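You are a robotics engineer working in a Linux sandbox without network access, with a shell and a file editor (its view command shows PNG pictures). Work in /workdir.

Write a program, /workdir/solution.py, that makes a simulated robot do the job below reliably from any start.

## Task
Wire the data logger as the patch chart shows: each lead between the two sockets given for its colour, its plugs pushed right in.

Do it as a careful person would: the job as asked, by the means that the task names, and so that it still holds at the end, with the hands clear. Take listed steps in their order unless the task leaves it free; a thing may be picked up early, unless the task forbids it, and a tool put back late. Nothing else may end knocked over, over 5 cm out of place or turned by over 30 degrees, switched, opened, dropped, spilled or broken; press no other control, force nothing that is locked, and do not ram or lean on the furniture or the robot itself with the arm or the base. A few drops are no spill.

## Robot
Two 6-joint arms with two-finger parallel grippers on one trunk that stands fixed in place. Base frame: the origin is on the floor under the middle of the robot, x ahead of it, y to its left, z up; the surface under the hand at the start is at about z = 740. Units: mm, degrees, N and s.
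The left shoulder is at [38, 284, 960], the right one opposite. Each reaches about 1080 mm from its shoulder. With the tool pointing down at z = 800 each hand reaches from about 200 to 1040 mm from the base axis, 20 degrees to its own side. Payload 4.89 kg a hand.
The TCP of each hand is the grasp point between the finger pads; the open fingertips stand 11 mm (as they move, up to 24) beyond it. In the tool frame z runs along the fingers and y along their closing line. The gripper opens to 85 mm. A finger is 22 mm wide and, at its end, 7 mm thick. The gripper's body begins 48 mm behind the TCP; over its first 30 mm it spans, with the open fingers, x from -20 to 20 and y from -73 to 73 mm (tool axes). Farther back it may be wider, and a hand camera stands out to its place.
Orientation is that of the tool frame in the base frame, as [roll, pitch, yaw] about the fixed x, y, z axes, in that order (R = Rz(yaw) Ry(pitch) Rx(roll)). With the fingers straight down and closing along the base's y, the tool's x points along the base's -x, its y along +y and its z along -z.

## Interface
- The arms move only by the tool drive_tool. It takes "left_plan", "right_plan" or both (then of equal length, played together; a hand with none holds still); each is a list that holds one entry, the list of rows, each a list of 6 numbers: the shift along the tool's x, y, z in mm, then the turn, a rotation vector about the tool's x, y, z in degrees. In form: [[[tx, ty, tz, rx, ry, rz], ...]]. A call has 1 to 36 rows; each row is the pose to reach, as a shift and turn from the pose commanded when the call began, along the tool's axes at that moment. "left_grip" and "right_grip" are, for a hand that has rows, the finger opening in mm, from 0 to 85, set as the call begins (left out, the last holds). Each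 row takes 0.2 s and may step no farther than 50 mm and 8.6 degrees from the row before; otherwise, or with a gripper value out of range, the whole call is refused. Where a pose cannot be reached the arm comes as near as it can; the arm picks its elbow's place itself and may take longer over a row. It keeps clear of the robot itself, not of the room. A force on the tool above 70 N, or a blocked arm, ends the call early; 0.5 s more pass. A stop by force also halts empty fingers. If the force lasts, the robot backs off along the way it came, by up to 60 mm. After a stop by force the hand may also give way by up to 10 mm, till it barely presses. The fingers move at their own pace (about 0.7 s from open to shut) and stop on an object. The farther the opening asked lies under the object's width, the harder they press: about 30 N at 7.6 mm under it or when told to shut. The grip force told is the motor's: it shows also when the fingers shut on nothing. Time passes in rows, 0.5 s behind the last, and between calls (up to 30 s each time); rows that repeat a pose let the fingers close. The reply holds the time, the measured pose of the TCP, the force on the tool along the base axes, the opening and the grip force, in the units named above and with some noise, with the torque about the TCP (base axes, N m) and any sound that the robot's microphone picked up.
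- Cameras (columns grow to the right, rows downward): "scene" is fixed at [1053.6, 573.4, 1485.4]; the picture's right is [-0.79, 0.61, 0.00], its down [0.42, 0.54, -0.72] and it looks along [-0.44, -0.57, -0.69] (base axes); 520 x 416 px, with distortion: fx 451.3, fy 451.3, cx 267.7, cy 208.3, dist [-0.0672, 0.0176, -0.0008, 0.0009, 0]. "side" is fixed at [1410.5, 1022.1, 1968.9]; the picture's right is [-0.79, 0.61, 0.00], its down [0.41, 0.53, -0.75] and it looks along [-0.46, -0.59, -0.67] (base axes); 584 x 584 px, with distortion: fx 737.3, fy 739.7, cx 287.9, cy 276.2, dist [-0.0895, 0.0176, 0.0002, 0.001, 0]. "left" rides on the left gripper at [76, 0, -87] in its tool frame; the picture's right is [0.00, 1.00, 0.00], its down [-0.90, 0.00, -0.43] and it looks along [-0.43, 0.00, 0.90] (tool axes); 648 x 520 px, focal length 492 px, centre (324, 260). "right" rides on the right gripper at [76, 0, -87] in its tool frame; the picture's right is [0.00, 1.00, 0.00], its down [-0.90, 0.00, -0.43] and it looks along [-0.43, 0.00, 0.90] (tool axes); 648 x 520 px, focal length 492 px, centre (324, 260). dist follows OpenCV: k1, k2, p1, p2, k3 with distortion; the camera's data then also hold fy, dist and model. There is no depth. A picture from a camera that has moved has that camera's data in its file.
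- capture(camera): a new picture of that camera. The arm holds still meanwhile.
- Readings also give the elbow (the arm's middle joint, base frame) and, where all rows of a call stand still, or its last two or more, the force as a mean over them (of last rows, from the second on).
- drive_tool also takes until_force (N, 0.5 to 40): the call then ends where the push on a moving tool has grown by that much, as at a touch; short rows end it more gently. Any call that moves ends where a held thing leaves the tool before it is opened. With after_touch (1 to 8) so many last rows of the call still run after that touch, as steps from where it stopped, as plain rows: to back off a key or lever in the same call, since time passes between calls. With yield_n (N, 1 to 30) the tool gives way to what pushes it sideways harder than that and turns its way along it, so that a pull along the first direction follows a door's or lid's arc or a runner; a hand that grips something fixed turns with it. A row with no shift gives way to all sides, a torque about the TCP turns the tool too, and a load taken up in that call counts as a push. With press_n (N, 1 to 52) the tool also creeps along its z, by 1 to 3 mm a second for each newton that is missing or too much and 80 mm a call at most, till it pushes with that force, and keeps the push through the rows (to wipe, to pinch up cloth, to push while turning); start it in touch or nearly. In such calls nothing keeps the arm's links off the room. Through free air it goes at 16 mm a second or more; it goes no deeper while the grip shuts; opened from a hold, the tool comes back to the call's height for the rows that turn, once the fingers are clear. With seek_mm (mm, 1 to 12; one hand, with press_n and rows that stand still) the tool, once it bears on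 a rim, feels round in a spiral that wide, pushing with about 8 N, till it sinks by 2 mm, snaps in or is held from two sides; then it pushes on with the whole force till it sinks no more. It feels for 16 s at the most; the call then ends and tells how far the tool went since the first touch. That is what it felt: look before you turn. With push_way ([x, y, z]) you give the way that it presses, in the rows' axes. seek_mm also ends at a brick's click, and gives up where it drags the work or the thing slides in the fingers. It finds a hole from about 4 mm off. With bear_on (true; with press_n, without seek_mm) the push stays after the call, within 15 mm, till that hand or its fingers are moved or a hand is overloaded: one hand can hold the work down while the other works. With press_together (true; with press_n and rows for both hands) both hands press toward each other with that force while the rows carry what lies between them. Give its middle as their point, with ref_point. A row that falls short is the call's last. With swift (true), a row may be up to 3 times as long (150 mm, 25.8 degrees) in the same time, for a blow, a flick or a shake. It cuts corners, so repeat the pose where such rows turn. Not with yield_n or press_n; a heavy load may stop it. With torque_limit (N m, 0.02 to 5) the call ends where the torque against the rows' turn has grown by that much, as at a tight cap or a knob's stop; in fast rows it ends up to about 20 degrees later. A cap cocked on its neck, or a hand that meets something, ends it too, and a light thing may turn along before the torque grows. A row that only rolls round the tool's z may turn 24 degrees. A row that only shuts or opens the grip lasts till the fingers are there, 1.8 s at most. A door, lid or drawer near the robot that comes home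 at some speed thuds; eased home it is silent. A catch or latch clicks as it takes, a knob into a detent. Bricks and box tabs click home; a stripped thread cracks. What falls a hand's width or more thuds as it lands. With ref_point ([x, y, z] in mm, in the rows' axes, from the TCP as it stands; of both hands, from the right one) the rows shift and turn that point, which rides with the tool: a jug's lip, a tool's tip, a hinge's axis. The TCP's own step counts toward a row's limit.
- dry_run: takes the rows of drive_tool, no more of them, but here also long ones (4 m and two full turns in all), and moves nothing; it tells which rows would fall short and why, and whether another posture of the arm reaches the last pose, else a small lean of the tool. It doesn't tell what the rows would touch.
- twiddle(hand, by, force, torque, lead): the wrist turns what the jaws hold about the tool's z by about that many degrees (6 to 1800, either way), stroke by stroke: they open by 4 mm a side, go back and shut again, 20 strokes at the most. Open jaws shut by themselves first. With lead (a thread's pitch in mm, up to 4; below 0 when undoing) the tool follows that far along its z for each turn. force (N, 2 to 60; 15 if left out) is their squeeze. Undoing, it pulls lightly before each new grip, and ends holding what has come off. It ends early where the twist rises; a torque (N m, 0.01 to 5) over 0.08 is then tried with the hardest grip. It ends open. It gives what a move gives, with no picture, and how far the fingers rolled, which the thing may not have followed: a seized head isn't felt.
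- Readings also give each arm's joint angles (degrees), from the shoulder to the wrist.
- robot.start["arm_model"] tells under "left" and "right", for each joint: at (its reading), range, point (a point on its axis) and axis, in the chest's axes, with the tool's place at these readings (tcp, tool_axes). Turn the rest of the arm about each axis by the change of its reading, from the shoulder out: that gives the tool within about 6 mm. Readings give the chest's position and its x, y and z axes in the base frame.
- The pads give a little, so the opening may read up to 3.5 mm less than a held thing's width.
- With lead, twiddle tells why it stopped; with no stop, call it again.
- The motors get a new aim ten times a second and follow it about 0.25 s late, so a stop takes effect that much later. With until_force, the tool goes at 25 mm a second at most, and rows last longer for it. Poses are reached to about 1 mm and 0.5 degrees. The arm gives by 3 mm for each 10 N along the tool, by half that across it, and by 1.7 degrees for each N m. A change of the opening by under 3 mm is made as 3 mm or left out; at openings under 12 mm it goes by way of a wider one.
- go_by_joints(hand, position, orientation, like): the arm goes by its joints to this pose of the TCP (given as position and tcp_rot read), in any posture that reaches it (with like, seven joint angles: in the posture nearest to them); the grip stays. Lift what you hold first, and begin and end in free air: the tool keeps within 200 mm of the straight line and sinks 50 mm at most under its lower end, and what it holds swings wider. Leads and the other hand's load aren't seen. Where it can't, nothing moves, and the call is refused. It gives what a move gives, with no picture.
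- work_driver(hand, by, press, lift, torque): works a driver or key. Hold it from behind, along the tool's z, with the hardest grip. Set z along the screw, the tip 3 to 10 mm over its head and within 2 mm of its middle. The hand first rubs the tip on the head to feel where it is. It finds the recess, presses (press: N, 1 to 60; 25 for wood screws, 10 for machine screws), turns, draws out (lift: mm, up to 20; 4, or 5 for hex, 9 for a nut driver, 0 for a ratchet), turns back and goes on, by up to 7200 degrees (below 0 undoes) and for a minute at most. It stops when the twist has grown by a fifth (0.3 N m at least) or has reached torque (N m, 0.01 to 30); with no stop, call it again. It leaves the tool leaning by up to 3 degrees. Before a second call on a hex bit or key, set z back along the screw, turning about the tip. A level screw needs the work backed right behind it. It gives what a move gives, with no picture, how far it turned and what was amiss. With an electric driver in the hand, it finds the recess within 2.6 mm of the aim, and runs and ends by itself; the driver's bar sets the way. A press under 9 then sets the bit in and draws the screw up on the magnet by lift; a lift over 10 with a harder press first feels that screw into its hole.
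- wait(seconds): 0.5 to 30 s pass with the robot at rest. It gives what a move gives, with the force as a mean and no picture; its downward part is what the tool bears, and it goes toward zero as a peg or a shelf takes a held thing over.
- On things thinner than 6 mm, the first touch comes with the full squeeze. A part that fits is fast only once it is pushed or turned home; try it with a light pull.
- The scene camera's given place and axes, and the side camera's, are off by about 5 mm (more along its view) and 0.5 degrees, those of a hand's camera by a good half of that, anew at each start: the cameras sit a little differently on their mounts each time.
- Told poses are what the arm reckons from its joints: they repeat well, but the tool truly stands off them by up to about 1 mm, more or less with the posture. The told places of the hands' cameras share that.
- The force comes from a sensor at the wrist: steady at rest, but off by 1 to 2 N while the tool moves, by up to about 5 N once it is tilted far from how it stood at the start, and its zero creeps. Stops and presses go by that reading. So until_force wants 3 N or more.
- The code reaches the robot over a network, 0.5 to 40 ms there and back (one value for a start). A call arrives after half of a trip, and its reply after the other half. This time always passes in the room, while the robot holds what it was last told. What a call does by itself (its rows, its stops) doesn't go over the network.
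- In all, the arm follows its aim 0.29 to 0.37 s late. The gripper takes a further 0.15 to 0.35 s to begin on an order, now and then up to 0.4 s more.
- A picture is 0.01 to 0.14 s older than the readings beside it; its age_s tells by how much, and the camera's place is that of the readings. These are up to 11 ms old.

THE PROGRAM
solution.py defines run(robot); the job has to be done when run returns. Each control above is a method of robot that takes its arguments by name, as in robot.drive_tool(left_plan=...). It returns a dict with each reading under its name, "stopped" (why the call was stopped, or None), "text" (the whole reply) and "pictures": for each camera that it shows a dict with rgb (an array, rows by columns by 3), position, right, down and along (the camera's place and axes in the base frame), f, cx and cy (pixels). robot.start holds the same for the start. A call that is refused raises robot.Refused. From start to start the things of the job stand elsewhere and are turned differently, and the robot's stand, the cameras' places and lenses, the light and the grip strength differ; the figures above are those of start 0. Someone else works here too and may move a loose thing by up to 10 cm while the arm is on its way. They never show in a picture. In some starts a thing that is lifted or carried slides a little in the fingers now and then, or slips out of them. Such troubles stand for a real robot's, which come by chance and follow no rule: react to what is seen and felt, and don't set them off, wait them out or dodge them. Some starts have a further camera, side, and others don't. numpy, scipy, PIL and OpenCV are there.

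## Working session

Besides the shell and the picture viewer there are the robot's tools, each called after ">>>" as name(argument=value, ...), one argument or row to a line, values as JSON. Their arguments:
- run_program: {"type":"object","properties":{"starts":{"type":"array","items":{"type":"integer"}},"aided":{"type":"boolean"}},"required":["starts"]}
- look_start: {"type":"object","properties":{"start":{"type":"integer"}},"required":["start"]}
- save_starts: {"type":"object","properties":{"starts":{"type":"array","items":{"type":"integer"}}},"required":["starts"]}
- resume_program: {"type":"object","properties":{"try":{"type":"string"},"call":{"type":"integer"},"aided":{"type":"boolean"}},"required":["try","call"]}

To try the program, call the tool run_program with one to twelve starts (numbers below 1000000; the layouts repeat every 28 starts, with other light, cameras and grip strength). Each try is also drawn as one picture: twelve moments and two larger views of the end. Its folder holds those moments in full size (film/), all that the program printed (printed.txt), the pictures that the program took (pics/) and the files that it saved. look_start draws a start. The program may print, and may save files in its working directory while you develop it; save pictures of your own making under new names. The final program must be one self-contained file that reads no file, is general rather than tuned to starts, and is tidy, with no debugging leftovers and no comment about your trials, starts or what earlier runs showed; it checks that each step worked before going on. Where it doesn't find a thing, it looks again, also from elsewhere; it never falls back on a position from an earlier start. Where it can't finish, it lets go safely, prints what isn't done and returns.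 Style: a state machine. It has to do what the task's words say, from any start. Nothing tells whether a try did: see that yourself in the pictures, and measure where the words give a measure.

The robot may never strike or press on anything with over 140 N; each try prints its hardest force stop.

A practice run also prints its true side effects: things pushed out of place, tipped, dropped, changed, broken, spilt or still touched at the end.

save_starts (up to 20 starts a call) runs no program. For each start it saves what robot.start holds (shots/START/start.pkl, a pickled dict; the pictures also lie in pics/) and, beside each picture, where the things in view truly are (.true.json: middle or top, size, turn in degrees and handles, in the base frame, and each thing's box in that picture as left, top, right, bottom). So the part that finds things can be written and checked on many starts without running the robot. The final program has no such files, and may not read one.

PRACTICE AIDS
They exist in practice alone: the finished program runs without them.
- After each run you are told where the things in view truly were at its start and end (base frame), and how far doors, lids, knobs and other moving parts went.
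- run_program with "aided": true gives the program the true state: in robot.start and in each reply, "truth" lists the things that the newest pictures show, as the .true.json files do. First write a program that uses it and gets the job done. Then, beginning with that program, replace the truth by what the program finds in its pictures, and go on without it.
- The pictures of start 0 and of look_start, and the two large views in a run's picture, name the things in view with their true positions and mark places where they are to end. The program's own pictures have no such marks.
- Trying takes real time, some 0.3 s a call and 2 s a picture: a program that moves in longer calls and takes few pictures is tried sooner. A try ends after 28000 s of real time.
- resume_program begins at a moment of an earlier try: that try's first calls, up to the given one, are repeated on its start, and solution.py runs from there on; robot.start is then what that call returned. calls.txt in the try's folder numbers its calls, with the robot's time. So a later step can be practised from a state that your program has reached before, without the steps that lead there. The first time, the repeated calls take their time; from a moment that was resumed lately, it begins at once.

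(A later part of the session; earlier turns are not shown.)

View /workdir/view/a.png

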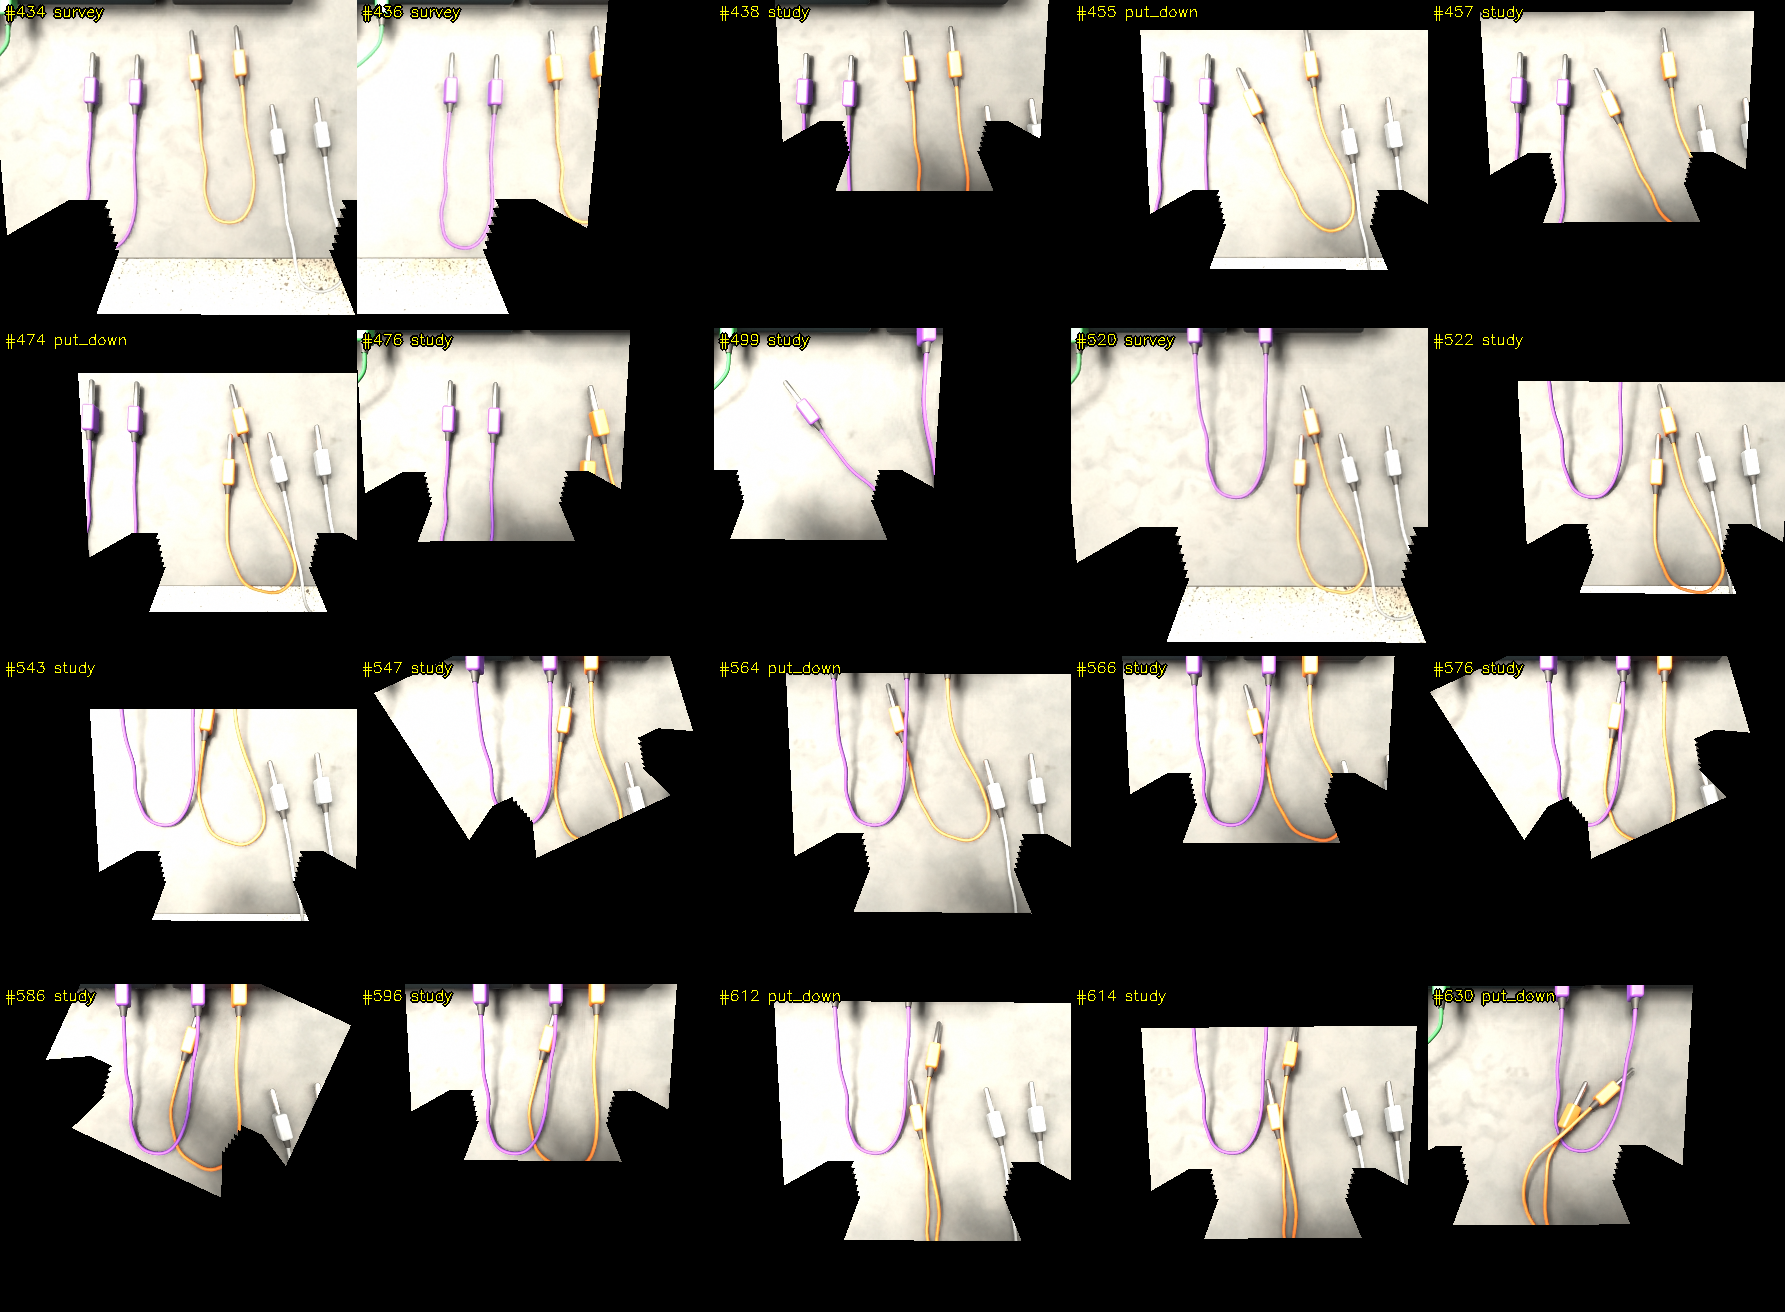

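```bash
cd /workdir && wc -l src/*.py dev/hook.py && cat src/a_head.py && cat src/g_plan.py
```

```text
   113 src/a_head.py
   115 src/b_view.py
   138 src/c_row.py
   125 src/d_chart.py
   223 src/e_plug.py
   152 src/f_arm.py
   396 src/g_plan.py
   635 src/h_job.py
    69 dev/hook.py
  1966 total
"""Wires the data logger as its patch chart shows.

A hand camera finds the row of sockets and reads the chart by comparing its words with the labels on the boxes.
Then plug after plug is looked for, gripped, measured in the hand, pushed home and checked.
Lengths are in mm, angles in degrees, forces in N; vectors are in the base frame unless their name says otherwise.
"""
import itertools
from collections import Counter
from dataclasses import dataclass, replace
from functools import cache, cached_property

import cv2
import numpy as np
from scipy.optimize import least_squares, linear_sum_assignment
from scipy.spatial.transform import Rotation

UP = np.array([0.0, 0.0, 1.0])
BENCH_Z = 740.0

# The boxes: sockets from left to right as one faces them, the logger's channels, and the sources from the ends inward.
SOCKET_STEPS = np.cumsum([0, 42, 42, 42, 76, 42, 42, 42, 42, 42, 42, 77, 42, 42], dtype=float)
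CHANNELS = range(4, 11)
SOURCES = (0, 1, 2, 3, 13, 12, 11)
SOCKET_HEIGHT, BOX_HEIGHT, BOX_DEPTH, BOX_END = 32.0, 64.0, 50.0, 34.0
RING_RADIUS, HOLE_RADIUS = 9.0, 3.5

# The chart: a drawn lead's length, the step from one to the next, and in these units the card with its stand.
CHART_UNITS = np.array([194.0, 35.0, 0.0])
CHART_CORNERS = np.array([(-0.64, -1.85, 0.0), (1.55, 8.7, 0.0)])

# A plug, along its axis from the front of its body: the pin ahead, the square body and the dark boot behind.
PIN, PIN_RADIUS = 30.0, 3.0
BODY, BODY_HALF, BODY_ROUND = 30.0, 7.0, 3.0
BOOT_END, BOOT_RADII = 40.0, (4.5, 2.8)
CORD, CORD_RADIUS = 340.0, 2.0
HUES = {"red": 0, "orange": 24, "yellow": 52, "green": 135, "blue": 218, "purple": 274}
COLOURS = (*HUES, "grey")

# An arm: the left shoulder from the chest, and the links from there to the TCP.
SHOULDER = np.array([60.0, 420.0, 0.0])
UPPER_ARM, FOREARM, WRIST_OFFSET, WRIST_LINK, TOOL_LENGTH = 425.0, 392.2, 133.3, 99.7, 242.0
LINK_RADIUS = 72.0

# The hand: its camera's place, and the picture's right, down and way ahead as columns, in the tool's axes.
CAMERA_PLACE = np.array([76.5, 0.0, -86.8])
CAMERA_AXES = np.array([[0.0, -0.903, -0.43], [1.0, 0.0, 0.0], [0.0, -0.43, 0.903]])
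CAMERA_TILT = 25.5

# The work: the last look over a plug, the pin's tip at the look before a socket, the opening that lets a plug go.
HOVER, AIM_OUT, AIM_UP, RELEASE = 65.0, 35.0, 22.0, 21.0

# Over the bench: the empty hand on its way, and the cord's end when a lead hangs free.
TRAVEL_HEIGHT, HANG_HEIGHT = 115.0, 480.0

# Out from the boxes: how far a plug is safe from falling, how far its boot may be laid at need, the bench's edge.
SAFE_OUT, OUTMOST, BENCH_EDGE = 195.0, 275.0, 300.0

# The gap that counts as pushed right in, the gap from which a plug counts as jammed, and the tries for a lead.
HOME_GAP, JAMMED_GAP, MOST_ATTEMPTS = 0.9, 12.0, 30


def fingertip(opening):
    """How far the fingertips stand beyond the TCP."""
    return float(np.interp(opening, (0, 14, 28, 45, 65, 85), (24.0, 24.0, 23.5, 22.0, 18.0, 11.0)))


# ---------------------------------------------------------------- geometry

def unit(vector):
    vector = np.asarray(vector, float)
    return vector / np.maximum(np.linalg.norm(vector, axis=-1, keepdims=True), 1e-9)


def length(vector):
    return float(np.linalg.norm(vector))


def turn(axis, degrees):
    return Rotation.from_rotvec(unit(axis) * degrees, degrees=True).as_matrix()


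def angle_between(first, second):
    """The angle between two orientations."""
    return float(np.degrees(Rotation.from_matrix(first.T @ second).magnitude()))


def heading(vector):
    return float(np.degrees(np.arctan2(vector[1], vector[0])))


def direction(degrees):
    """The level unit vector of a heading."""
    radians = np.radians(degrees)
    return np.stack([np.cos(radians), np.sin(radians), 0 * radians], axis=-1)


def wrap(degrees):
    return (degrees + 180.0) % 360.0 - 180.0


def level_axes(forward):
    """Columns: the given direction, its left and its up."""
    forward = unit(forward)
    left = unit(np.cross(UP, forward))
    return np.stack([forward, left, np.cross(forward, left)], axis=-1)


def tool_axes(forward, pitch, roll=0.0):
    """Fingers down and closing across `forward`, camera ahead; then pitched forward and rolled about `forward`."""
    axes = level_axes(forward)
    return axes @ turn([1, 0, 0], roll) @ turn([0, 1, 0], -pitch) @ np.diag([1.0, -1.0, -1.0])




# ---------------------------------------------------------------- planning

@cache
def hand_points(opening):
    """Points on the skin of the hand and its camera, in the tool's axes."""
    half, tip = opening / 2, fingertip(opening)
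    sections = np.array([(-200, 45, 45), (-80, 38, 45), (-78, 20, 65 + 0.1 * opening), (-48, 20, 58 + 0.18 * opening),
                         (tip - 54, 16, min(half + 40, 73)), (tip - 46, 14, min(half + 33, 73)),
                         (tip - 37, 11, half + 15), (tip - 8, 11, half + 12.5), (tip, 11, half + 7)])
    points = []
    for z in np.concatenate([np.arange(-200, -80, 30), np.linspace(-80, tip, 18)]):
        thick, wide = (np.interp(z, sections[:, 0], sections[:, column]) for column in (1, 2))
        points += [(x, y, z) for x in (-thick, 0, thick) for y in (-wide, -0.6 * wide, 0.6 * wide, wide)]
    camera = CAMERA_PLACE + np.array(list(itertools.product((-24, 0, 24), repeat=3))) + [0, 0, -12]
    return np.concatenate([points, camera])


class Workplace:
    """What the arms have to keep clear of: the bench, the boxes, the chart and the plugs that are in."""

    def __init__(self, row):
        self.row, self.card, self.seated = row, None, set()

    def taken(self, socket):
        """The place as it will be once a plug is in this socket."""
        place = Workplace(self.row)
        place.card, place.seated = self.card, self.seated | {socket}
        return place

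    def standing(self, gap=0.0):
        """The plugs that are in, drawn out by `gap`."""
        return [Plug(self.row.sockets[socket] - gap * self.row.inward, level_axes(self.row.inward))
                for socket in self.seated]

    def lying(self, view):
        """The loose plugs in a picture."""
        middles = [view.on_level(view.project(plug.at(-BODY / 2)), self.row.bench + BODY_HALF)
                   for plug in self.standing()]
        return [plug for plug in find_plugs(view, self.row)
                if all(length(plug.at(-BODY / 2) - middle) > 14 for middle in middles)]

    def room(self, arm, pose):
        """How far the forearm and the wrist stay from the boxes and the chart."""
        joints = arm.posture(pose).joints
        links = np.linspace(joints[..., :-1, :], joints[..., 1:, :], 10)
        return np.min([thing.distance(links).min(axis=(0, -1)) for thing in (self.row, self.card) if thing],
                      axis=0) - LINK_RADIUS

    def fits(self, arm, pose, opening, socket=None, spare=5.0):
        points = pose.place(hand_points(round(opening)))
        touching = (self.row.distance(points) < 1.5) | (points[..., 2] < self.row.bench)
        if self.card:
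            touching |= self.card.distance(points) < 25
        along, out = self.row.along(points), self.row.out(points)
        for index in self.seated - {socket}:
            distance = np.hypot(along - SOCKET_STEPS[index], points[..., 2] - self.row.first[2])
            touching |= (distance < np.where(out < BODY + 2, 10.0, 5.0)) & (out < BOOT_END + 4)
        return arm.reaches(pose, spare) & (self.room(arm, pose) > 0) & ~touching.any(axis=-1)

    def seat(self, arm, held, socket, gap=0.0, start=(PIN + AIM_OUT, AIM_UP)):
        """The axes in which the arm best brings a held plug from `start` (out, up) to within `gap` of home, or None."""
        rolls = np.arange(-20.0, 56.0, 2.0)
        axes = level_axes(self.row.inward) @ Rotation.from_euler("x", rolls[:, None], degrees=True).as_matrix()
        good, spare = np.ones(len(rolls), bool), np.inf
        for out, height in ((gap, 0), (PIN + 3, 0), start):
            pose = pose_that_puts(held, self.row.sockets[socket] - out * self.row.inward + height * UP, axes)
            good &= self.fits(arm, pose, RELEASE if out == gap else 2 * BODY_HALF, socket,
                              spare=3.0 if height == 0 else -20.0)
            spare = np.minimum(spare, np.minimum(arm.posture(pose).spare, 10 + self.room(arm, pose)))
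        costs = np.where(good, np.abs(rolls) + 0.6 * np.maximum(30 - spare, 0), np.inf)
        return axes[costs.argmin()] if good.any() else None


@dataclass(frozen=True)
class Grasp:
    """Where along a lying plug the fingers pinch, how the tool stands to it, and how high the fingertips stay."""
    along: float
    pitch: float
    yaw: float = 0.0
    roll: float = 0.0
    lift: float = 1.3

    @property
    def on_body(self):
        return -BODY < self.along < 0

    @property
    def on_cord(self):
        return self.along < -BOOT_END

    @property
    def skew(self):
        return abs(wrap(2 * self.yaw) / 2)

    @property
    def opening(self):
        return (RELEASE if self.on_body else 14) + 0.36 * self.skew

    @property
    def exact(self):
        """Whether it holds the plug well enough to put it into a socket."""
        return -BODY < self.along < -17 and abs(self.yaw) <= 30 and self.roll == 0 and 15 <= self.pitch <= 40

    def pose(self, plug):
        forward, tip = direction(heading(plug.forward) + self.yaw), fingertip(self.opening)
        axes, slope = tool_axes(forward, self.pitch, self.roll), np.tan(np.radians(self.pitch)) + 1e-6
        pinch = (min(6 / slope, 22 * np.hypot(1, slope) - 6 * slope) - 6 * slope) / 2
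        position = plug.at(self.along) - pinch * forward - axes @ [-11, 0, tip]
        dip = abs(axes[2, 1]) * (self.opening / 2 + 7)
        return Pose(position + (self.lift + dip - BODY_HALF) * UP, axes)

    def held(self, plug):
        """The plug in the tool's axes, once the fingers have turned it straight."""
        axes = turn(UP, self.yaw if abs(self.yaw) < 90 else wrap(self.yaw + 180)) @ plug.axes
        return self.pose(plug).held(Plug(plug.at(self.along) - self.along * axes[:, 0], axes, plug.colour))


def all_grasps(cord):
    """Each grasp with what speaks against it, clutter aside; `cord` holds the places where the cord can be taken."""
    pitches = {30: 0.0, 22: 0.2, 15: 0.35, 40: 0.3, 50: 0.6, 8: 0.5}
    for (along, cost), pitch, yaw, roll, lift in itertools.product(
            {-21: 0.0, -25: 0.4, -12: 0.3}.items(), pitches, (0, 15, -15, 30, -30, 45, -45, 180, 155, -155),
            (0, 14), (1.3, 5.0)):
        grasp = Grasp(along, pitch, yaw, roll, lift)
        yield grasp, cost + pitches[pitch] + (grasp.skew / 32) ** 2 + roll / 12 + 1.2 * (lift > 2) + abs(yaw) // 90
    for along, pitch, yaw in itertools.product((16, 23, *cord), (8, 20, 30), (0, 20, -20, 180)):
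        grasp = Grasp(along, pitch, yaw, lift=1.3 if along > 0 else 0.2)
        yield grasp, 1.2 + max(-along, 0) / 70 + pitch / 40 + grasp.skew / 30 + abs(yaw) // 90


def trace_cord(view, plug, own, other):
    """Points on the plug's cord, 5 mm apart, as far as it can be followed. `own` and `other` are pictures of cords."""
    bends = np.array([0, 6, -6, 14, -14, 25, -25])
    paths = (plug.at(-BOOT_END) - 3 * UP)[None, None]
    ways, scores = np.array([heading(-plug.forward)]), np.zeros(1)
    for _ in range(36):
        ways = (ways[:, None] + bends).ravel()
        paths = np.repeat(paths, len(bends), axis=0)
        ends = paths[:, -1] + 5 * direction(ways)
        found = np.maximum(view.sample(own, ends), 0.6 * view.sample(other, ends)) * view.shows(ends)
        scores = (scores[:, None] - (bends / 40) ** 2).ravel() + found
        order = np.argsort(-scores)
        distinct = np.unique(np.round(np.column_stack([ends, ways / 8])[order]), axis=0, return_index=True)[1]
        best = order[np.sort(distinct)[:150]]
        paths, ways, scores = np.concatenate([paths, ends[:, None]], axis=1)[best], ways[best], scores[best]
    lost = (np.maximum(view.sample(own, paths[0]), view.sample(other, paths[0])) < 0.25) | ~view.shows(paths[0])
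    gaps = np.flatnonzero(np.convolve(lost, np.ones(4), "valid") > 3.5)
    return paths[0, :max(gaps[0], 2)] if len(gaps) else paths[0]


class Clutter:
    """What a picture shows around a lying plug: its own cord, other plugs, and cords beside or across it."""

    def __init__(self, view, plug, others=()):
        self.view, self.plug, self.others = view, plug, others
        self.scale = scale = view.focus / (view.position[2] - plug.front[2])
        disc = cv2.getStructuringElement(cv2.MORPH_ELLIPSE, (2 * round(3.5 * scale) + 1,) * 2)
        ridges = np.clip((cv2.morphologyEx(view.light, cv2.MORPH_TOPHAT, disc) - 0.06) / 0.12, 0, 1)
        self.foreign = self.thick(view.foreign(plug.colour))
        self.own = self.thick(ridges * (1 - view.vivid) if plug.colour == "grey" else view.painted(plug.colour))
        self.strand = trace_cord(view, plug, self.own, self.foreign)
        rest = np.maximum(view.vivid, 0.7 * ridges) * (1 - self.silhouette(scale))
        self.cords = np.maximum(self.thick(rest), self.foreign)

    def thick(self, image):
        """Weakens what is thinner than a cord."""
        return cv2.blur(image, (round(2.5 * self.scale) | 1,) * 2)

    def touching(self, row):
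        """The colours of the cords that cross the plug's cord."""
        seen = np.flatnonzero(self.view.sample(self.own, self.strand) > 0.5)
        strand = self.strand[:seen.max(initial=0) + 1]
        around = strand[:, None] + 3.5 * direction(np.arange(0, 360, 30))
        around = around[row.out(around) < BENCH_EDGE + 30]
        return {colour for colour in HUES if colour != self.plug.colour and len(around)
                and self.view.sample(self.thick(self.view.painted(colour)) * self.foreign, around).max() > 0.7}

    def silhouette(self, scale):
        """1 on the plug and its cord."""
        mask = np.zeros(self.view.light.shape, np.float32)
        for ends, half in (((0, -BODY), BODY_HALF - 1), ((PIN, -BOOT_END), PIN_RADIUS)):
            corners = np.array(list(itertools.product(ends, (-half, half), (-half, half))), float)
            hull = cv2.convexHull(np.round(self.view.project(self.plug.place(corners))).astype(np.int32))
            cv2.fillConvexPoly(mask, hull, 1.0)
            cv2.polylines(mask, [hull], True, 1.0, round(4 * scale) + 1)
        return cv2.polylines(mask, [np.round(self.view.project(self.strand)).astype(np.int32)], False, 1.0,
                             round(9 * scale))

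    @cached_property
    def crossings(self):
        """The places along the plug where a cord lies over it."""
        places = np.arange(-BOOT_END, PIN)
        half = np.where((places > -BODY) & (places < 0), BODY_HALF, PIN_RADIUS)
        on, beside = ([self.plug.place(np.column_stack([places, side * wide, half])) for side in sides]
                      for wide, sides in ((half - 2, (-1, 0, 1)), (half + 5, (-1, 1))))
        nearby = cv2.dilate(self.view.sample(self.cords, np.array(beside)), np.ones((1, 13), np.uint8))
        return places[(self.view.sample(self.foreign, np.array(on)).max(axis=0) > 0.7) | (nearby.min(axis=0) > 0.6)]

    @cached_property
    def handles(self):
        """For places on the cord, the plug as it would lie if the cord ran straight from there."""
        handles = {}
        for index in range(2, len(self.strand) - 2, 2):
            if self.view.sample(self.own, self.strand[index - 1:index + 2]).min() > 0.5:
                along, axes = -BOOT_END - 5 * index, level_axes(self.strand[index - 2] - self.strand[index + 2])
                handles[along] = Plug(self.strand[index] + 3 * UP - along * axes[:, 0], axes, self.plug.colour)
        return handles

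    def cord_at(self, points):
        """How surely a cord lies at each of these points."""
        unseen = 0.3 * (~self.view.shows(points) | self.view.hides(points))
        return np.maximum(self.view.sample(self.cords, points), unseen)

    def against(self, grasp, pose):
        """The cost of what the fingers would land on, or shut on besides the plug."""
        tip, half = fingertip(grasp.opening), grasp.opening / 2
        local = np.array([(x, y, tip - back) for x in np.linspace(-11, 11, 7) for back in (0, 4, 9, 16, 24)
                          for y in np.linspace(-1, 1, 15) * (half + (8 if back < 8 else 12.5))])
        points = pose.place(local)
        heights, between = points[:, 2] - self.plug.front[2] + BODY_HALF, np.abs(local[:, 1]) < half
        cords = self.cord_at(points) * np.where(heights < 4.5, 7.0, np.where(between, 3.0, 1.5)) * (heights < 20)
        crossed = np.any((self.crossings - grasp.along < 12) & (self.crossings - grasp.along > -16))
        return 9 * crossed + 12 * any(other.over(points, 1.0).any() for other in self.others) + cords.max()


@dataclass
class Pick:
    """An arm and a grasp, the plug as the grasp takes it to lie, and whether it can go straight into its socket."""
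    arm: Arm
    grasp: Grasp
    plug: Plug
    direct: bool

    @property
    def pose(self):
        return self.grasp.pose(self.plug)


def inserting_arm(place, arms, socket):
    """The first of the arms that can put a plug into this socket, or None."""
    plug = Plug(np.zeros(3), np.eye(3))
    return next((arm for arm in arms for pitch in (30, 22, 15, 40)
                 if place.seat(arm, Grasp(-21, pitch).held(plug), socket) is not None), None)


def within_reach(arms, plug):
    """Whether an arm gets its fingers round the body of a lying plug."""
    return any(arm.reaches(Grasp(-21, pitch, yaw).pose(plug))
               for arm in arms for pitch in (30, 50) for yaw in (0, 30, -30, 180))


def choose_pick(place, arms, clutter, socket, inserter, tried):
    """The best way to take a plug up, or None. Without a socket it is only to be moved."""
    @cache
    def seats(pitch, along, lift):
        return place.seat(inserter, Grasp(along, pitch, lift=lift).held(clutter.plug), socket) is not None

    grasps, costs = zip(*all_grasps(clutter.handles))
    plugs = [clutter.handles.get(grasp.along, clutter.plug) for grasp in grasps]
    poses = [grasp.pose(plug) for grasp, plug in zip(grasps, plugs)]
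    stack = Pose(np.array([pose.position for pose in poses]), np.array([pose.axes for pose in poses]))
    options = []
    for arm in arms:
        posture = arm.posture(stack)
        for index in np.flatnonzero(arm.reaches(stack, 3.0) & (arm.side * posture.twist < 75)):
            grasp = grasps[index]
            direct = (socket is not None and arm is inserter and grasp.exact
                      and seats(grasp.pitch, grasp.along, grasp.lift))
            cost = costs[index] + 3.0 * (not direct) + 4.0 * (arm is not arms[0] and not direct)
            cost += max(15 - posture.spare[index], 0) / 10
            cost += sum(1.5 * (abs(old.along - grasp.along) < 6) + 0.5 * (old.pitch == grasp.pitch)
                        + 2.0 * (old == grasp) for old in tried)
            options.append((cost, Pick(arm, grasp, plugs[index], direct), poses[index]))
    best, least = None, np.inf
    for cost, pick, pose in sorted(options, key=lambda option: option[0]):
        if cost >= least:
            break
        cost += clutter.against(pick.grasp, pose)
        if cost < least and all(place.fits(pick.arm, step, pick.grasp.opening, spare=3.0)
                                for step in (pose, above(pose, HOVER))):
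            best, least = pick, cost
    return best


def above(pose, distance):
    """The pose drawn back, between straight up and back along the fingers."""
    return pose.shifted(distance * unit(UP - pose.axes[:, 2]))


def cord_between_fingers(plug, view, grasp):
    """Whether another lead's cord lies on the part of the plug that the fingers hold."""
    top = plug.place(np.array([(x, y, BODY_HALF) for x in np.arange(-12, 13) + grasp.along for y in np.arange(-5, 6)]))
    return np.mean(view.sample(view.foreign(plug.colour), top) > 0.8) > 0.12


class Loop:
    """The part of the bench that a lead's cord encloses once it is plugged in, or sweeps on its way there."""

    def __init__(self, row, sockets, plugs):
        ends = SOCKET_STEPS[sockets]
        swept = [*ends, *(row.along(plug.at(-BOOT_END)) for plug in plugs)]
        self.row, self.spans = row, [(min(alongs), max(alongs)) for alongs in (ends, swept)]
        self.reach = 0.95 * np.sqrt(max(CORD ** 2 - np.ptp(ends) ** 2, 0.0)) / 2
        self.fullness = np.interp(np.ptp(ends), (80, 160, 200), (2.3, 2.0, 1.6))

    def depth(self, plug):
        """About how far inside a plug lies, with room for the fingers round its body; below 0 it is outside."""
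        points, room = plug.place(np.array([(PIN, 0, 0), (0, 0, 0), (-BODY, 0, 0)])), np.array([3.0, 20.0, 20.0])
        along, out = self.row.along(points), np.maximum(self.row.out(points) - BOOT_END, 0.0)
        depths = []
        for left, right in self.spans:
            aside = along - (left + right) / 2
            share = np.linalg.norm([aside / ((right - left) / 2 + room), out / (self.reach + room)], self.fullness, 0)
            depths.append(np.hypot(aside, out) * (1 / np.maximum(share, 1e-6) - 1))
        return np.max(depths, axis=(0, -1))


def resting_places(row, alongs, outs, yaws):
    """Plugs lying at all these places, and a row (along, out, yaw) for each."""
    steps = np.array(list(itertools.product(alongs, outs, yaws)), float)
    axes = level_axes(direction(row.yaw + steps[:, 2]))
    return Plug(row.point(steps[:, :1], steps[:, 1:2] + BODY, BODY_HALF) + BODY * axes[..., 0], axes), steps.T


def stretch_costs(rests, takers):
    """How hard plugs are to reach for the takers, of whom the first is preferred."""
    poses = pose_that_puts(Grasp(-21, 22).held(Plug(np.zeros(3), np.eye(3))), rests.front, rests.axes)
    return np.min([np.where(taker.reaches(poses), 3.0 * rank + np.maximum(70 - taker.posture(poses).spare, 0) / 50,
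                            np.inf) for rank, taker in enumerate(takers)], axis=0)


def clutter_costs(rests, clutter):
    """What lies where these plugs would lie, where the fingers would land, and where their cords would run."""
    def patch(xs, ys):
        return rests.place(np.array(list(itertools.product(np.arange(*xs, 3), np.arange(*ys, 3), [-4.0]))))

    costs = (3 * clutter.cord_at(patch((-34, -4), (-21, 22))).max(axis=-1)
             + 2 * clutter.cord_at(patch((-43, 31), (-6, 7))).max(axis=-1)
             + 1.5 * clutter.view.sample(clutter.foreign, patch((-90, -43), (-3, 4))).max(axis=-1))
    spine = np.array([(x, 0, 0) for x in np.arange(-BOOT_END, PIN + 1, 10)])
    for other in clutter.others:
        apart = np.linalg.norm(rests.place(spine)[:, :, None] - other.place(spine), axis=-1).min(axis=(1, 2))
        costs += np.clip(42 - apart, 0, 25) / 3
    return costs


def place_costs(row, rests, clutter, loops):
    """What speaks against these places: clutter, the bench's edge, the boxes, and `loops`, each with its weight."""
    out = row.out(rests.at(-BODY)) - BODY
    costs = clutter_costs(rests, clutter) + np.interp(out, (70, 100, 130, 190, 230), (0.5, 0, 0, 1.0, 3.0))
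    return costs + sum(weight * np.interp(loop.depth(rests), (-16, -6, 0, 60), (0, 0.15, 1, 2)) for weight, loop in loops)


def choose_rest(place, pick, takers, clutter, anchors, loops, aside):
    """A free place near by for the picked plug, where one of the takers gets it well, or None."""
    row, plug = place.row, clutter.plug
    here = row.along(plug.at(-BODY))
    alongs = here + np.arange(-760, 761, 8)
    rests, (along, _, yaw) = resting_places(row, alongs[(alongs > -70) & (alongs < min(here + 240, 720))],
                                            range(70, 231, 16), (0, 15, -15, 35, -35, 65, -65))
    poses = pose_that_puts(pick.grasp.held(pick.plug), rests.front + UP, rests.axes)
    swing = np.abs(pick.arm.posture(poses).twist - pick.arm.posture(pick.pose).twist)
    good = place.fits(pick.arm, poses, RELEASE) & (row.out(rests.at(-BOOT_END)) < OUTMOST) & (swing < 170)
    for anchor in anchors:
        good &= np.linalg.norm(rests.at(-BOOT_END) - anchor, axis=1) < CORD - 50
    costs = (1 if aside else 4) * stretch_costs(rests, takers) + place_costs(row, rests, clutter, loops)
    costs += swing / 200 + (yaw / 50) ** 2 + np.abs(along - here) / 60
    for other in (other for other in clutter.others if other.colour):
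        there = row.along(other.at(-BODY))
        costs += 2.5 * ((along - there) * (here - there) < 0)
        costs += (other.colour == plug.colour) * np.maximum(np.abs(along - there) - 130, 0) / 30
    costs = np.where(good, costs, np.inf)
    return replace(rests.pick(costs.argmin()), colour=plug.colour) if np.isfinite(costs.min()) else None


def choose_landing(row, takers, clutter, loops, first, second):
    """A roomy place for a dangling plug: beside the socket of its mate, which goes in first, and toward its own."""
    rests, (along, out, _) = resting_places(row, np.arange(0, 700, 8), (110, 130, 150, 170, 190), (0, 30, -30))
    first, second = SOCKET_STEPS[[first, second]]
    costs = 1.5 * np.minimum(stretch_costs(rests, takers), 10) + place_costs(row, rests, clutter, loops)
    costs += np.abs(along - second) / 300 + 1.0 * ((along - first) * (second - first) < 0)
    costs += np.maximum(np.hypot(along - first, out) - (CORD - 70), 0) / 20
    costs += np.maximum(70 - np.abs(along - first), 0) / 20
    roomy = np.minimum(costs, 12).reshape(-1, 5, 3).mean(axis=2).astype(np.float32)
    return replace(rests.pick(3 * cv2.GaussianBlur(roomy, (1, 7), 0).argmin()), colour=clutter.plug.colour)


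def hanging_pose(place, arm, held, point, way=0.0):
    """The pose, nose up, that lets a held plug's cord hang from a point; turned and shifted as the reach asks."""
    shift, yaw, nose = np.array(list(itertools.product(range(0, 300, 20), (-35, 0, 20, 35, 50), (25, 40, 0))), float).T
    axes = level_axes(direction(place.row.yaw + yaw)) @ Rotation.from_euler("y", -nose[:, None], True).as_matrix()
    poses = pose_that_puts(held, point + np.outer(shift, place.row.rightward) + (BOOT_END + 25) * axes[..., 0], axes)
    costs = 3 * shift + np.abs(yaw - way) + np.abs(nose - 25) + 1e4 * ~place.fits(arm, poses, 2 * BODY_HALF, spare=10)
    return poses.pick(costs.argmin())
```

```bash
cd /workdir && sed -n 1,330p src/h_job.py
```

```text
# ---------------------------------------------------------------- the job

class Job:
    """The state machine: each state is a method that returns the next one, or None at the end.

    A finished lead's loop buries the loose plugs in front of its sockets. So the leads go in the order that buries
    the fewest, and these are first laid aside. A lead that crosses another may be hooked into it, so it is lifted
    free on the way to its first socket; so is one whose second plug couldn't stay where it lies.
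    """

    def __init__(self, robot):
        self.arms = Arm(robot, "left"), Arm(robot, "right")
        self.arm, self.place, self.sightings, self.wiring, self.order = self.arms[0], None, [], {}, []
        self.loose, self.tried, self.loose_fits, self.contacts, self.far_sockets = [], [], set(), set(), set()
        self.attempts, self.searches, self.moves_aside, self.draws, self.pushes = (Counter() for _ in range(5))
        self.looks, self.inspections, self.stirred, self.hanging, self.snagged = 0, 0, True, False, False
        self.plug = self.socket = self.inserter = self.clutter = self.pick = self.rest = None
        self.held = self.seat = self.row_here = self.trail = None

    @property
    def row(self):
        return self.place.row

    def sockets_of(self, colour):
        return sorted(socket for socket in self.wiring if self.wiring[socket] == colour)

    def empty_sockets(self, colour):
        return [socket for socket in self.sockets_of(colour) if socket not in self.place.seated]

    def loose_plugs(self, colour):
        return [plug for plug in self.loose if plug.colour == colour]

    def loop(self, colour):
        return Loop(self.row, self.sockets_of(colour), self.loose_plugs(colour))

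    def loops_around(self, colour):
        """The loops that a lead's plugs keep out of, with their weights: those to come before it, and those in place."""
        earlier = itertools.takewhile(lambda lead: lead != colour, self.open_leads())
        return ([(6.0, self.loop(lead)) for lead in earlier]
                + [(0.8, self.loop(lead)) for lead in self.order if not self.empty_sockets(lead)])

    def tries(self, plug):
        """The grasps that have been tried on a plug where it lies; None for each time that there was none to try."""
        return [grasp for place, grasp in self.tried if length(place - plug.at(-BODY / 2)) < 10]

    # ------------------------------------------------------------ moving and looking

    def raised(self, pose, height):
        return pose.shifted(UP * max(self.row.bench + height - pose.position[2], 0.0))

    def doorstep(self):
        """The pose, well in front of the chart, by which an arm comes to the boxes and leaves them."""
        return Pose(self.row.point(SOCKET_STEPS[-1] - 100, 150, 280), tool_axes(self.row.inward, 10))

    def park(self, arm):
        rest = Pose(np.array([300.0, 330.0 * arm.side, 1250.0]), tool_axes([-1, 0, 0], 0))
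        if self.place:
            arm.move(self.raised(arm.pose, TRAVEL_HEIGHT), self.doorstep(), rest)
        else:
            arm.move(arm.pose.shifted((rest.position - arm.pose.position) * UP), rest)

    def use(self, arm):
        """Changes to this arm; its camera's place is measured on the sockets the first time."""
        if arm is not self.arm:
            self.park(self.arm)
            self.arm = arm
            arm.move(self.doorstep())
        if not arm.calibrated:
            sightings = []
            for along, distance, way, tilt in ((400, 280, 0, 30), (250, 260, 25, 28), (330, 170, 0, 15)):
                view = self.look_at(self.row.point(along, 20, 20), distance, way, tilt)
                sightings += [(view, rings) for rings in [measure_rings(view, self.row, 9.0)] if rings]
            if sightings:
                _, arm.mount = fit_row(sightings, self.row, arm.mount, free_row=False)
            arm.calibrated = True

    def travel(self, pose, opening):
        """Takes the empty hand to a pose, over the boxes and the cords."""
        if self.snagged:
            self.rise_clear()
        stations = self.raised(self.arm.pose, TRAVEL_HEIGHT), self.raised(pose, TRAVEL_HEIGHT), pose
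        return self.arm.move(*stations, grip=opening)

    def look_at(self, target, distance, way, tilt):
        """A picture of the target from as nearly this side as the arm can reach."""
        changes = sorted(itertools.product((0, 20, -20, 40, -40, 60, -60), (0, 10, 20), (0, 40, 80, 160)),
                         key=lambda change: abs(change[0]) / 20 + change[1] / 8 + change[2] / 20)
        for swing, lean, nearer in changes:
            aim = target + nearer * unit((self.arm.shoulder - target) * [1, 1, 0])
            pose = viewing_pose(aim, distance, self.row.yaw + way + swing, tilt + lean)
            if self.place.fits(self.arm, pose, 85):
                self.travel(pose, 85)
                break
        return self.arm.look()

    def note_plugs(self, view):
        """The loose plugs in a picture; they replace what was known of that part of the bench."""
        plugs = self.place.lying(view)
        known = plugs + [old for old in self.loose if not in_sight(old, view, self.row)
                         and all(length(old.at(-BODY / 2) - new.at(-BODY / 2)) > 15 for new in plugs)]
        self.loose = [plug for colour in COLOURS
                      for plug in [plug for plug in known if plug.colour == colour][:len(self.empty_sockets(colour))]]
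        return plugs

    def note_contacts(self, clutter):
        self.contacts |= {frozenset((clutter.plug.colour, other)) for other in clutter.touching(self.row)}

    def guarded(self, *stations, pace=10.0, force=14.0):
        """Moves with a plug in the hand; False if its cord caught on something or the plug was lost."""
        for station in stations:
            while not self.arm.move(station, pace=pace, until_force=force):
                if "left the tool" not in self.arm.stopped or self.arm.width < 1.0:
                    return False
        return True

    def pose_at(self, gap, height=0.0):
        """The pose that holds the plug's body this far before the socket."""
        front = self.row_here.sockets[self.socket] - gap * self.row.inward + height * UP
        return pose_that_puts(self.held, front, self.seat)

    def gap(self):
        return self.row_here.out(self.arm.pose.holding(self.held).front)

    def plug_in(self, view, socket):
        """The plug that stands in a socket in this picture, or None."""
        self.row_here = row_nearby(view, self.row)
        home = Plug(self.row_here.sockets[socket], level_axes(self.row.inward), self.wiring[socket])
        plug = best_match(home, view, -np.arange(-1.0, PIN - 4), (-1.5, 0, 1.5), [0], (-30, -15, 0, 15, 30), [0], [0])
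        plug = fit_plug(plug, [view], (2, 1, 0.3, 5, 1, 1))
        return plug if likeness(plug, view) > 0.4 and colour_of(plug, view) == plug.colour else None

    # ------------------------------------------------------------ states: getting to know the bench

    def find_boxes(self):
        self.park(self.arms[1])
        for x, y, way, pitch in ((680, 380, -90, 78), (680, 250, -90, 70), (520, 380, -70, 78), (680, 450, -105, 84)):
            self.arm.move(Pose(np.array([x, y, 1060.0]), tool_axes(direction(way), pitch)), grip=85)
            view = self.arm.look()
            row = find_row(view)
            if row and len(measure_rings(view, row, 9.0)) > 5:
                self.place = Workplace(row)
                self.refine_row(view)
                return self.read_wiring
        return self.finish

    def refine_row(self, view):
        rings = measure_rings(view, self.row, 9.0)
        if rings:
            self.sightings.append((view, rings))
            self.place.row, self.arm.mount = fit_row(self.sightings, self.row, self.arm.mount)

    def read_wiring(self):
        for along, distance, way in ((310, 620, 0), (310, 520, 10), (420, 600, -10), (200, 600, 20)):
            chart_view = self.look_at(self.row.point(along, -170, 110), distance, way, 54)
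            self.refine_row(chart_view)
            chart = find_chart(chart_view)
            if chart is None:
                continue
            views = []
            for place, reach, side, tilt in (((80, 40, 10), 280, 35, 28), ((310, 40, 10), 270, 0, 30),
                                             ((540, 40, 10), 280, -35, 28), ((330, 10, 20), 180, 0, 15)):
                views.append(self.look_at(self.row.point(*place), reach, side + way, tilt))
                self.refine_row(views[-1])
            for view in (chart_view, *views):
                view.remount(self.arm.mount)
            self.arm.calibrated, self.place.card = True, Card(chart_view, chart[0])
            labels = socket_labels(views, self.row)
            self.wiring = labels and read_chart(chart_view, *chart, labels) or {}
            if self.wiring:
                for view in views[:3]:
                    self.note_plugs(view)
                return self.survey
        return self.finish

    def survey(self):
        """Looks down on the loose leads, for their plugs and for where their cords cross."""
        self.use(self.arms[0])
        for along in (560, 320, 80):
            if any(abs(self.row.along(plug.front) - along) < 180 for plug in self.loose) or not self.place.seated:
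                view = self.look_at(self.row.point(along, 170, 0), 400, 0, 8)
                for plug in self.note_plugs(view):
                    self.note_contacts(Clutter(view, plug))
        self.far_sockets = {socket for socket in set(self.wiring) - self.place.seated
                            if inserting_arm(self.place, self.arms[:1], socket) is None}
        self.order, self.stirred = self.best_order(), False
        return self.choose

    def best_order(self):
        """The order of the leads that buries the fewest loose plugs and leaves every socket within reach."""
        def harm(first, second):
            depths = [self.loop(first).depth(plug) for plug in self.loose_plugs(second)]
            blocked = any(inserting_arm(self.place.taken(taken), self.arms, socket) is None
                          for socket in self.empty_sockets(second) for taken in self.empty_sockets(first)
                          if abs(socket - taken) == 1)
            return 30 * blocked + sum(1 + depth / 25 for depth in depths if depth > 0)

        leads = [self.wiring[source] for source in SOURCES]
        harms = {pair: harm(*pair) for pair in itertools.permutations(leads, 2)}
        return min(itertools.permutations(leads), key=lambda order: sum(map(harms.get, itertools.combinations(order, 2))))

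    # ------------------------------------------------------------ states: choosing the next plug

    def open_leads(self):
        """In their order, but a lead that is begun comes first, and a stubborn one waits."""
        leads = [lead for lead in self.order if self.empty_sockets(lead) and self.attempts[lead] < MOST_ATTEMPTS]
        return sorted(leads, key=lambda lead: (self.attempts[lead] // 18, len(self.empty_sockets(lead))))

    def mate(self, plug):
        return next((other for other in self.loose_plugs(plug.colour) if other is not plug), None)

    def awkward(self, plug):
        """Whether a plug is out of reach, or well inside a loop that is there or will be before its turn."""
        return (not within_reach(self.arms, plug)
                or any(loop.depth(plug) > 8 for _, loop in self.loops_around(plug.colour)))

    def trouble(self, plug, socket):
        """What speaks against beginning here: the mate would be covered, dragged or awkward, the cord twisted."""
        mate = self.mate(plug)
        if mate is None:
            return 0.0
        here, there = (self.row.along(each.at(-BOOT_END)) for each in (plug, mate))
        target, side = SOCKET_STEPS[socket], np.sign(there - here)
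        drag = length(mate.at(-BOOT_END) - self.row.point(target, PIN + AIM_OUT + BOOT_END, 0)) - (CORD - 90)
        twisted = (SOCKET_STEPS[self.sockets_of(plug.colour)].mean() - target) * side < 0
        return 3.0 * ((target - here) * side > 15) + max(drag, 0.0) / 30 + 1.5 * twisted + 5.0 * self.awkward(mate)

    def must_hang(self, plug, socket):
        """Whether the lead has to be lifted free on the way to this socket, and still can be."""
        untouched = {lead for lead in self.order if len(self.empty_sockets(lead)) == 2}
        crossed = any(plug.colour in pair and pair <= untouched for pair in self.contacts)
        return (plug.colour in untouched and self.draws[plug.colour] < 3 and socket not in self.far_sockets
                and (crossed or self.trouble(plug, socket) > 2.5))

    def best_pair(self, lead):
        """The plug of a lead that goes in next and its socket, or None."""
        def cost(pair):
            plug, socket = pair
            return ((2.5 if self.must_hang(plug, socket) else self.trouble(plug, socket))
                    + abs(SOCKET_STEPS[socket] - self.row.along(plug.front)) / 300 + 3 * (socket in self.far_sockets)
                    + 6 * self.awkward(plug) + 4 * (len(self.tries(plug)) // 3))

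        return min(itertools.product(self.loose_plugs(lead), self.empty_sockets(lead)), key=cost, default=None)

    def can_be_freed(self, plug):
        """Whether a plug may be buried, since its mate can pull it out."""
        return self.mate(plug) is not None and not self.awkward(self.mate(plug))

    def in_the_way(self, lead):
        """Plugs that this lead's loop would bury, the outermost first, but for those that are hard to move."""
        def stays(plug):
            hard = self.tries(plug) or not within_reach(self.arms, plug)
            return self.moves_aside[plug.colour] > 6 or len(self.tries(plug)) > 2 or hard and self.can_be_freed(plug)

        depth = self.loop(lead).depth
        return sorted((plug for plug in self.loose if plug.colour != lead and depth(plug) > 0 and not stays(plug)),
                      key=depth)

    def unseen(self):
        """The leads with a loose plug whose place isn't known, as long as it is worth looking for it."""
        leads = self.open_leads()
        return [lead for lead in leads if len(self.loose_plugs(lead)) < len(self.empty_sockets(lead))
                and (self.searches[lead] < 3 or lead == leads[0] and not self.loose_plugs(lead))]

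    def next_errand(self):
        """The plug to take next and its socket, which is None where it is only to be laid aside; or None."""
        lead = self.open_leads()[0]
        return next(((plug, None) for plug in self.in_the_way(lead)), None) or self.best_pair(lead)

    def choose(self):
        if not self.open_leads():
            return self.inspect
        if self.stirred:
            return self.survey
        if self.unseen():
            return self.search
        self.plug, self.socket = self.next_errand()
        (self.moves_aside if self.socket is None else self.attempts)[self.plug.colour] += 1
        return self.study

    def search(self):
        """Looks over the bench for a lead's plugs, from its sockets outward, each time from another side."""
        self.use(self.arms[0])
        lead = self.unseen()[0]
        way, tilt = ((0, 10), (25, 22), (-25, 5), (-45, 22))[self.searches[lead] % 4]
        self.searches[lead] += 1
        known = [self.row.along(plug.front) for plug in self.loose_plugs(lead)]
        middle = np.mean(known or SOCKET_STEPS[self.sockets_of(lead)])
        for aside, out in ((0, 160), (-190, 160), (190, 160), (0, 60), (-380, 160), (380, 160), (0, 270)):
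            if -130 < middle + aside < SOCKET_STEPS[-1] + 160:
                self.note_plugs(self.look_at(self.row.point(middle + aside, out, 0), 290, way, tilt))
            if len(self.loose_plugs(lead)) == len(self.empty_sockets(lead)):
                return self.choose
        self.attempts[lead] += 4 * (lead == self.open_leads()[0])
        return self.choose

    def study(self):
        """Looks closely at the plug and what lies around it, and decides how to take it."""
        self.use(self.arms[0])
        way, tilt = ((0, 5), (25, 12), (-25, 0))[self.looks % 3]
        self.looks += 1
        view = self.look_at(self.plug.at(-BOOT_END), 230, way, tilt)
        plugs = self.note_plugs(view)
        errand = self.open_leads() and not self.unseen() and self.next_errand()
        if not errand or not any(errand[0] is plug for plug in plugs) or length(errand[0].front - self.plug.front) > 75:
            return self.choose
        self.plug, self.socket = errand

        others = list({id(plug): plug for plug in self.loose + plugs if plug is not self.plug}.values())
        self.clutter = Clutter(view, self.plug, others + self.place.standing() + self.place.standing(20.0))
        self.note_contacts(self.clutter)
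        self.hanging = self.socket is not None and self.must_hang(self.plug, self.socket)
        self.inserter = self.arms[0] if self.socket is None else inserting_arm(self.place, self.arms, self.socket)
        tried = list(filter(None, self.tries(self.plug)))
        self.pick = self.inserter and choose_pick(self.place, self.arms, self.clutter, self.socket, self.inserter, tried)
        self.tried.append((self.plug.at(-BODY / 2), self.pick and self.pick.grasp))
        if self.pick is None:
            return self.choose
        return self.approach if self.pick.direct else self.find_rest

    def find_rest(self):
        """Looks for a place to lay the plug, where it is out of the way or can be taken better."""
        anchors = [self.row.sockets[socket] - BOOT_END * self.row.inward
                   for socket in self.sockets_of(self.plug.colour) if socket in self.place.seated]
        takers, loops, aside = (self.inserter, self.arms[0]), self.loops_around(self.plug.colour), self.socket is None
        self.rest = choose_rest(self.place, self.pick, takers, self.clutter, anchors, loops, aside)
        if self.rest:
            view = self.look_at(self.rest.at(-BOOT_END), 320, 0, 0)
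            clutter = Clutter(view, self.plug, self.clutter.others)
```

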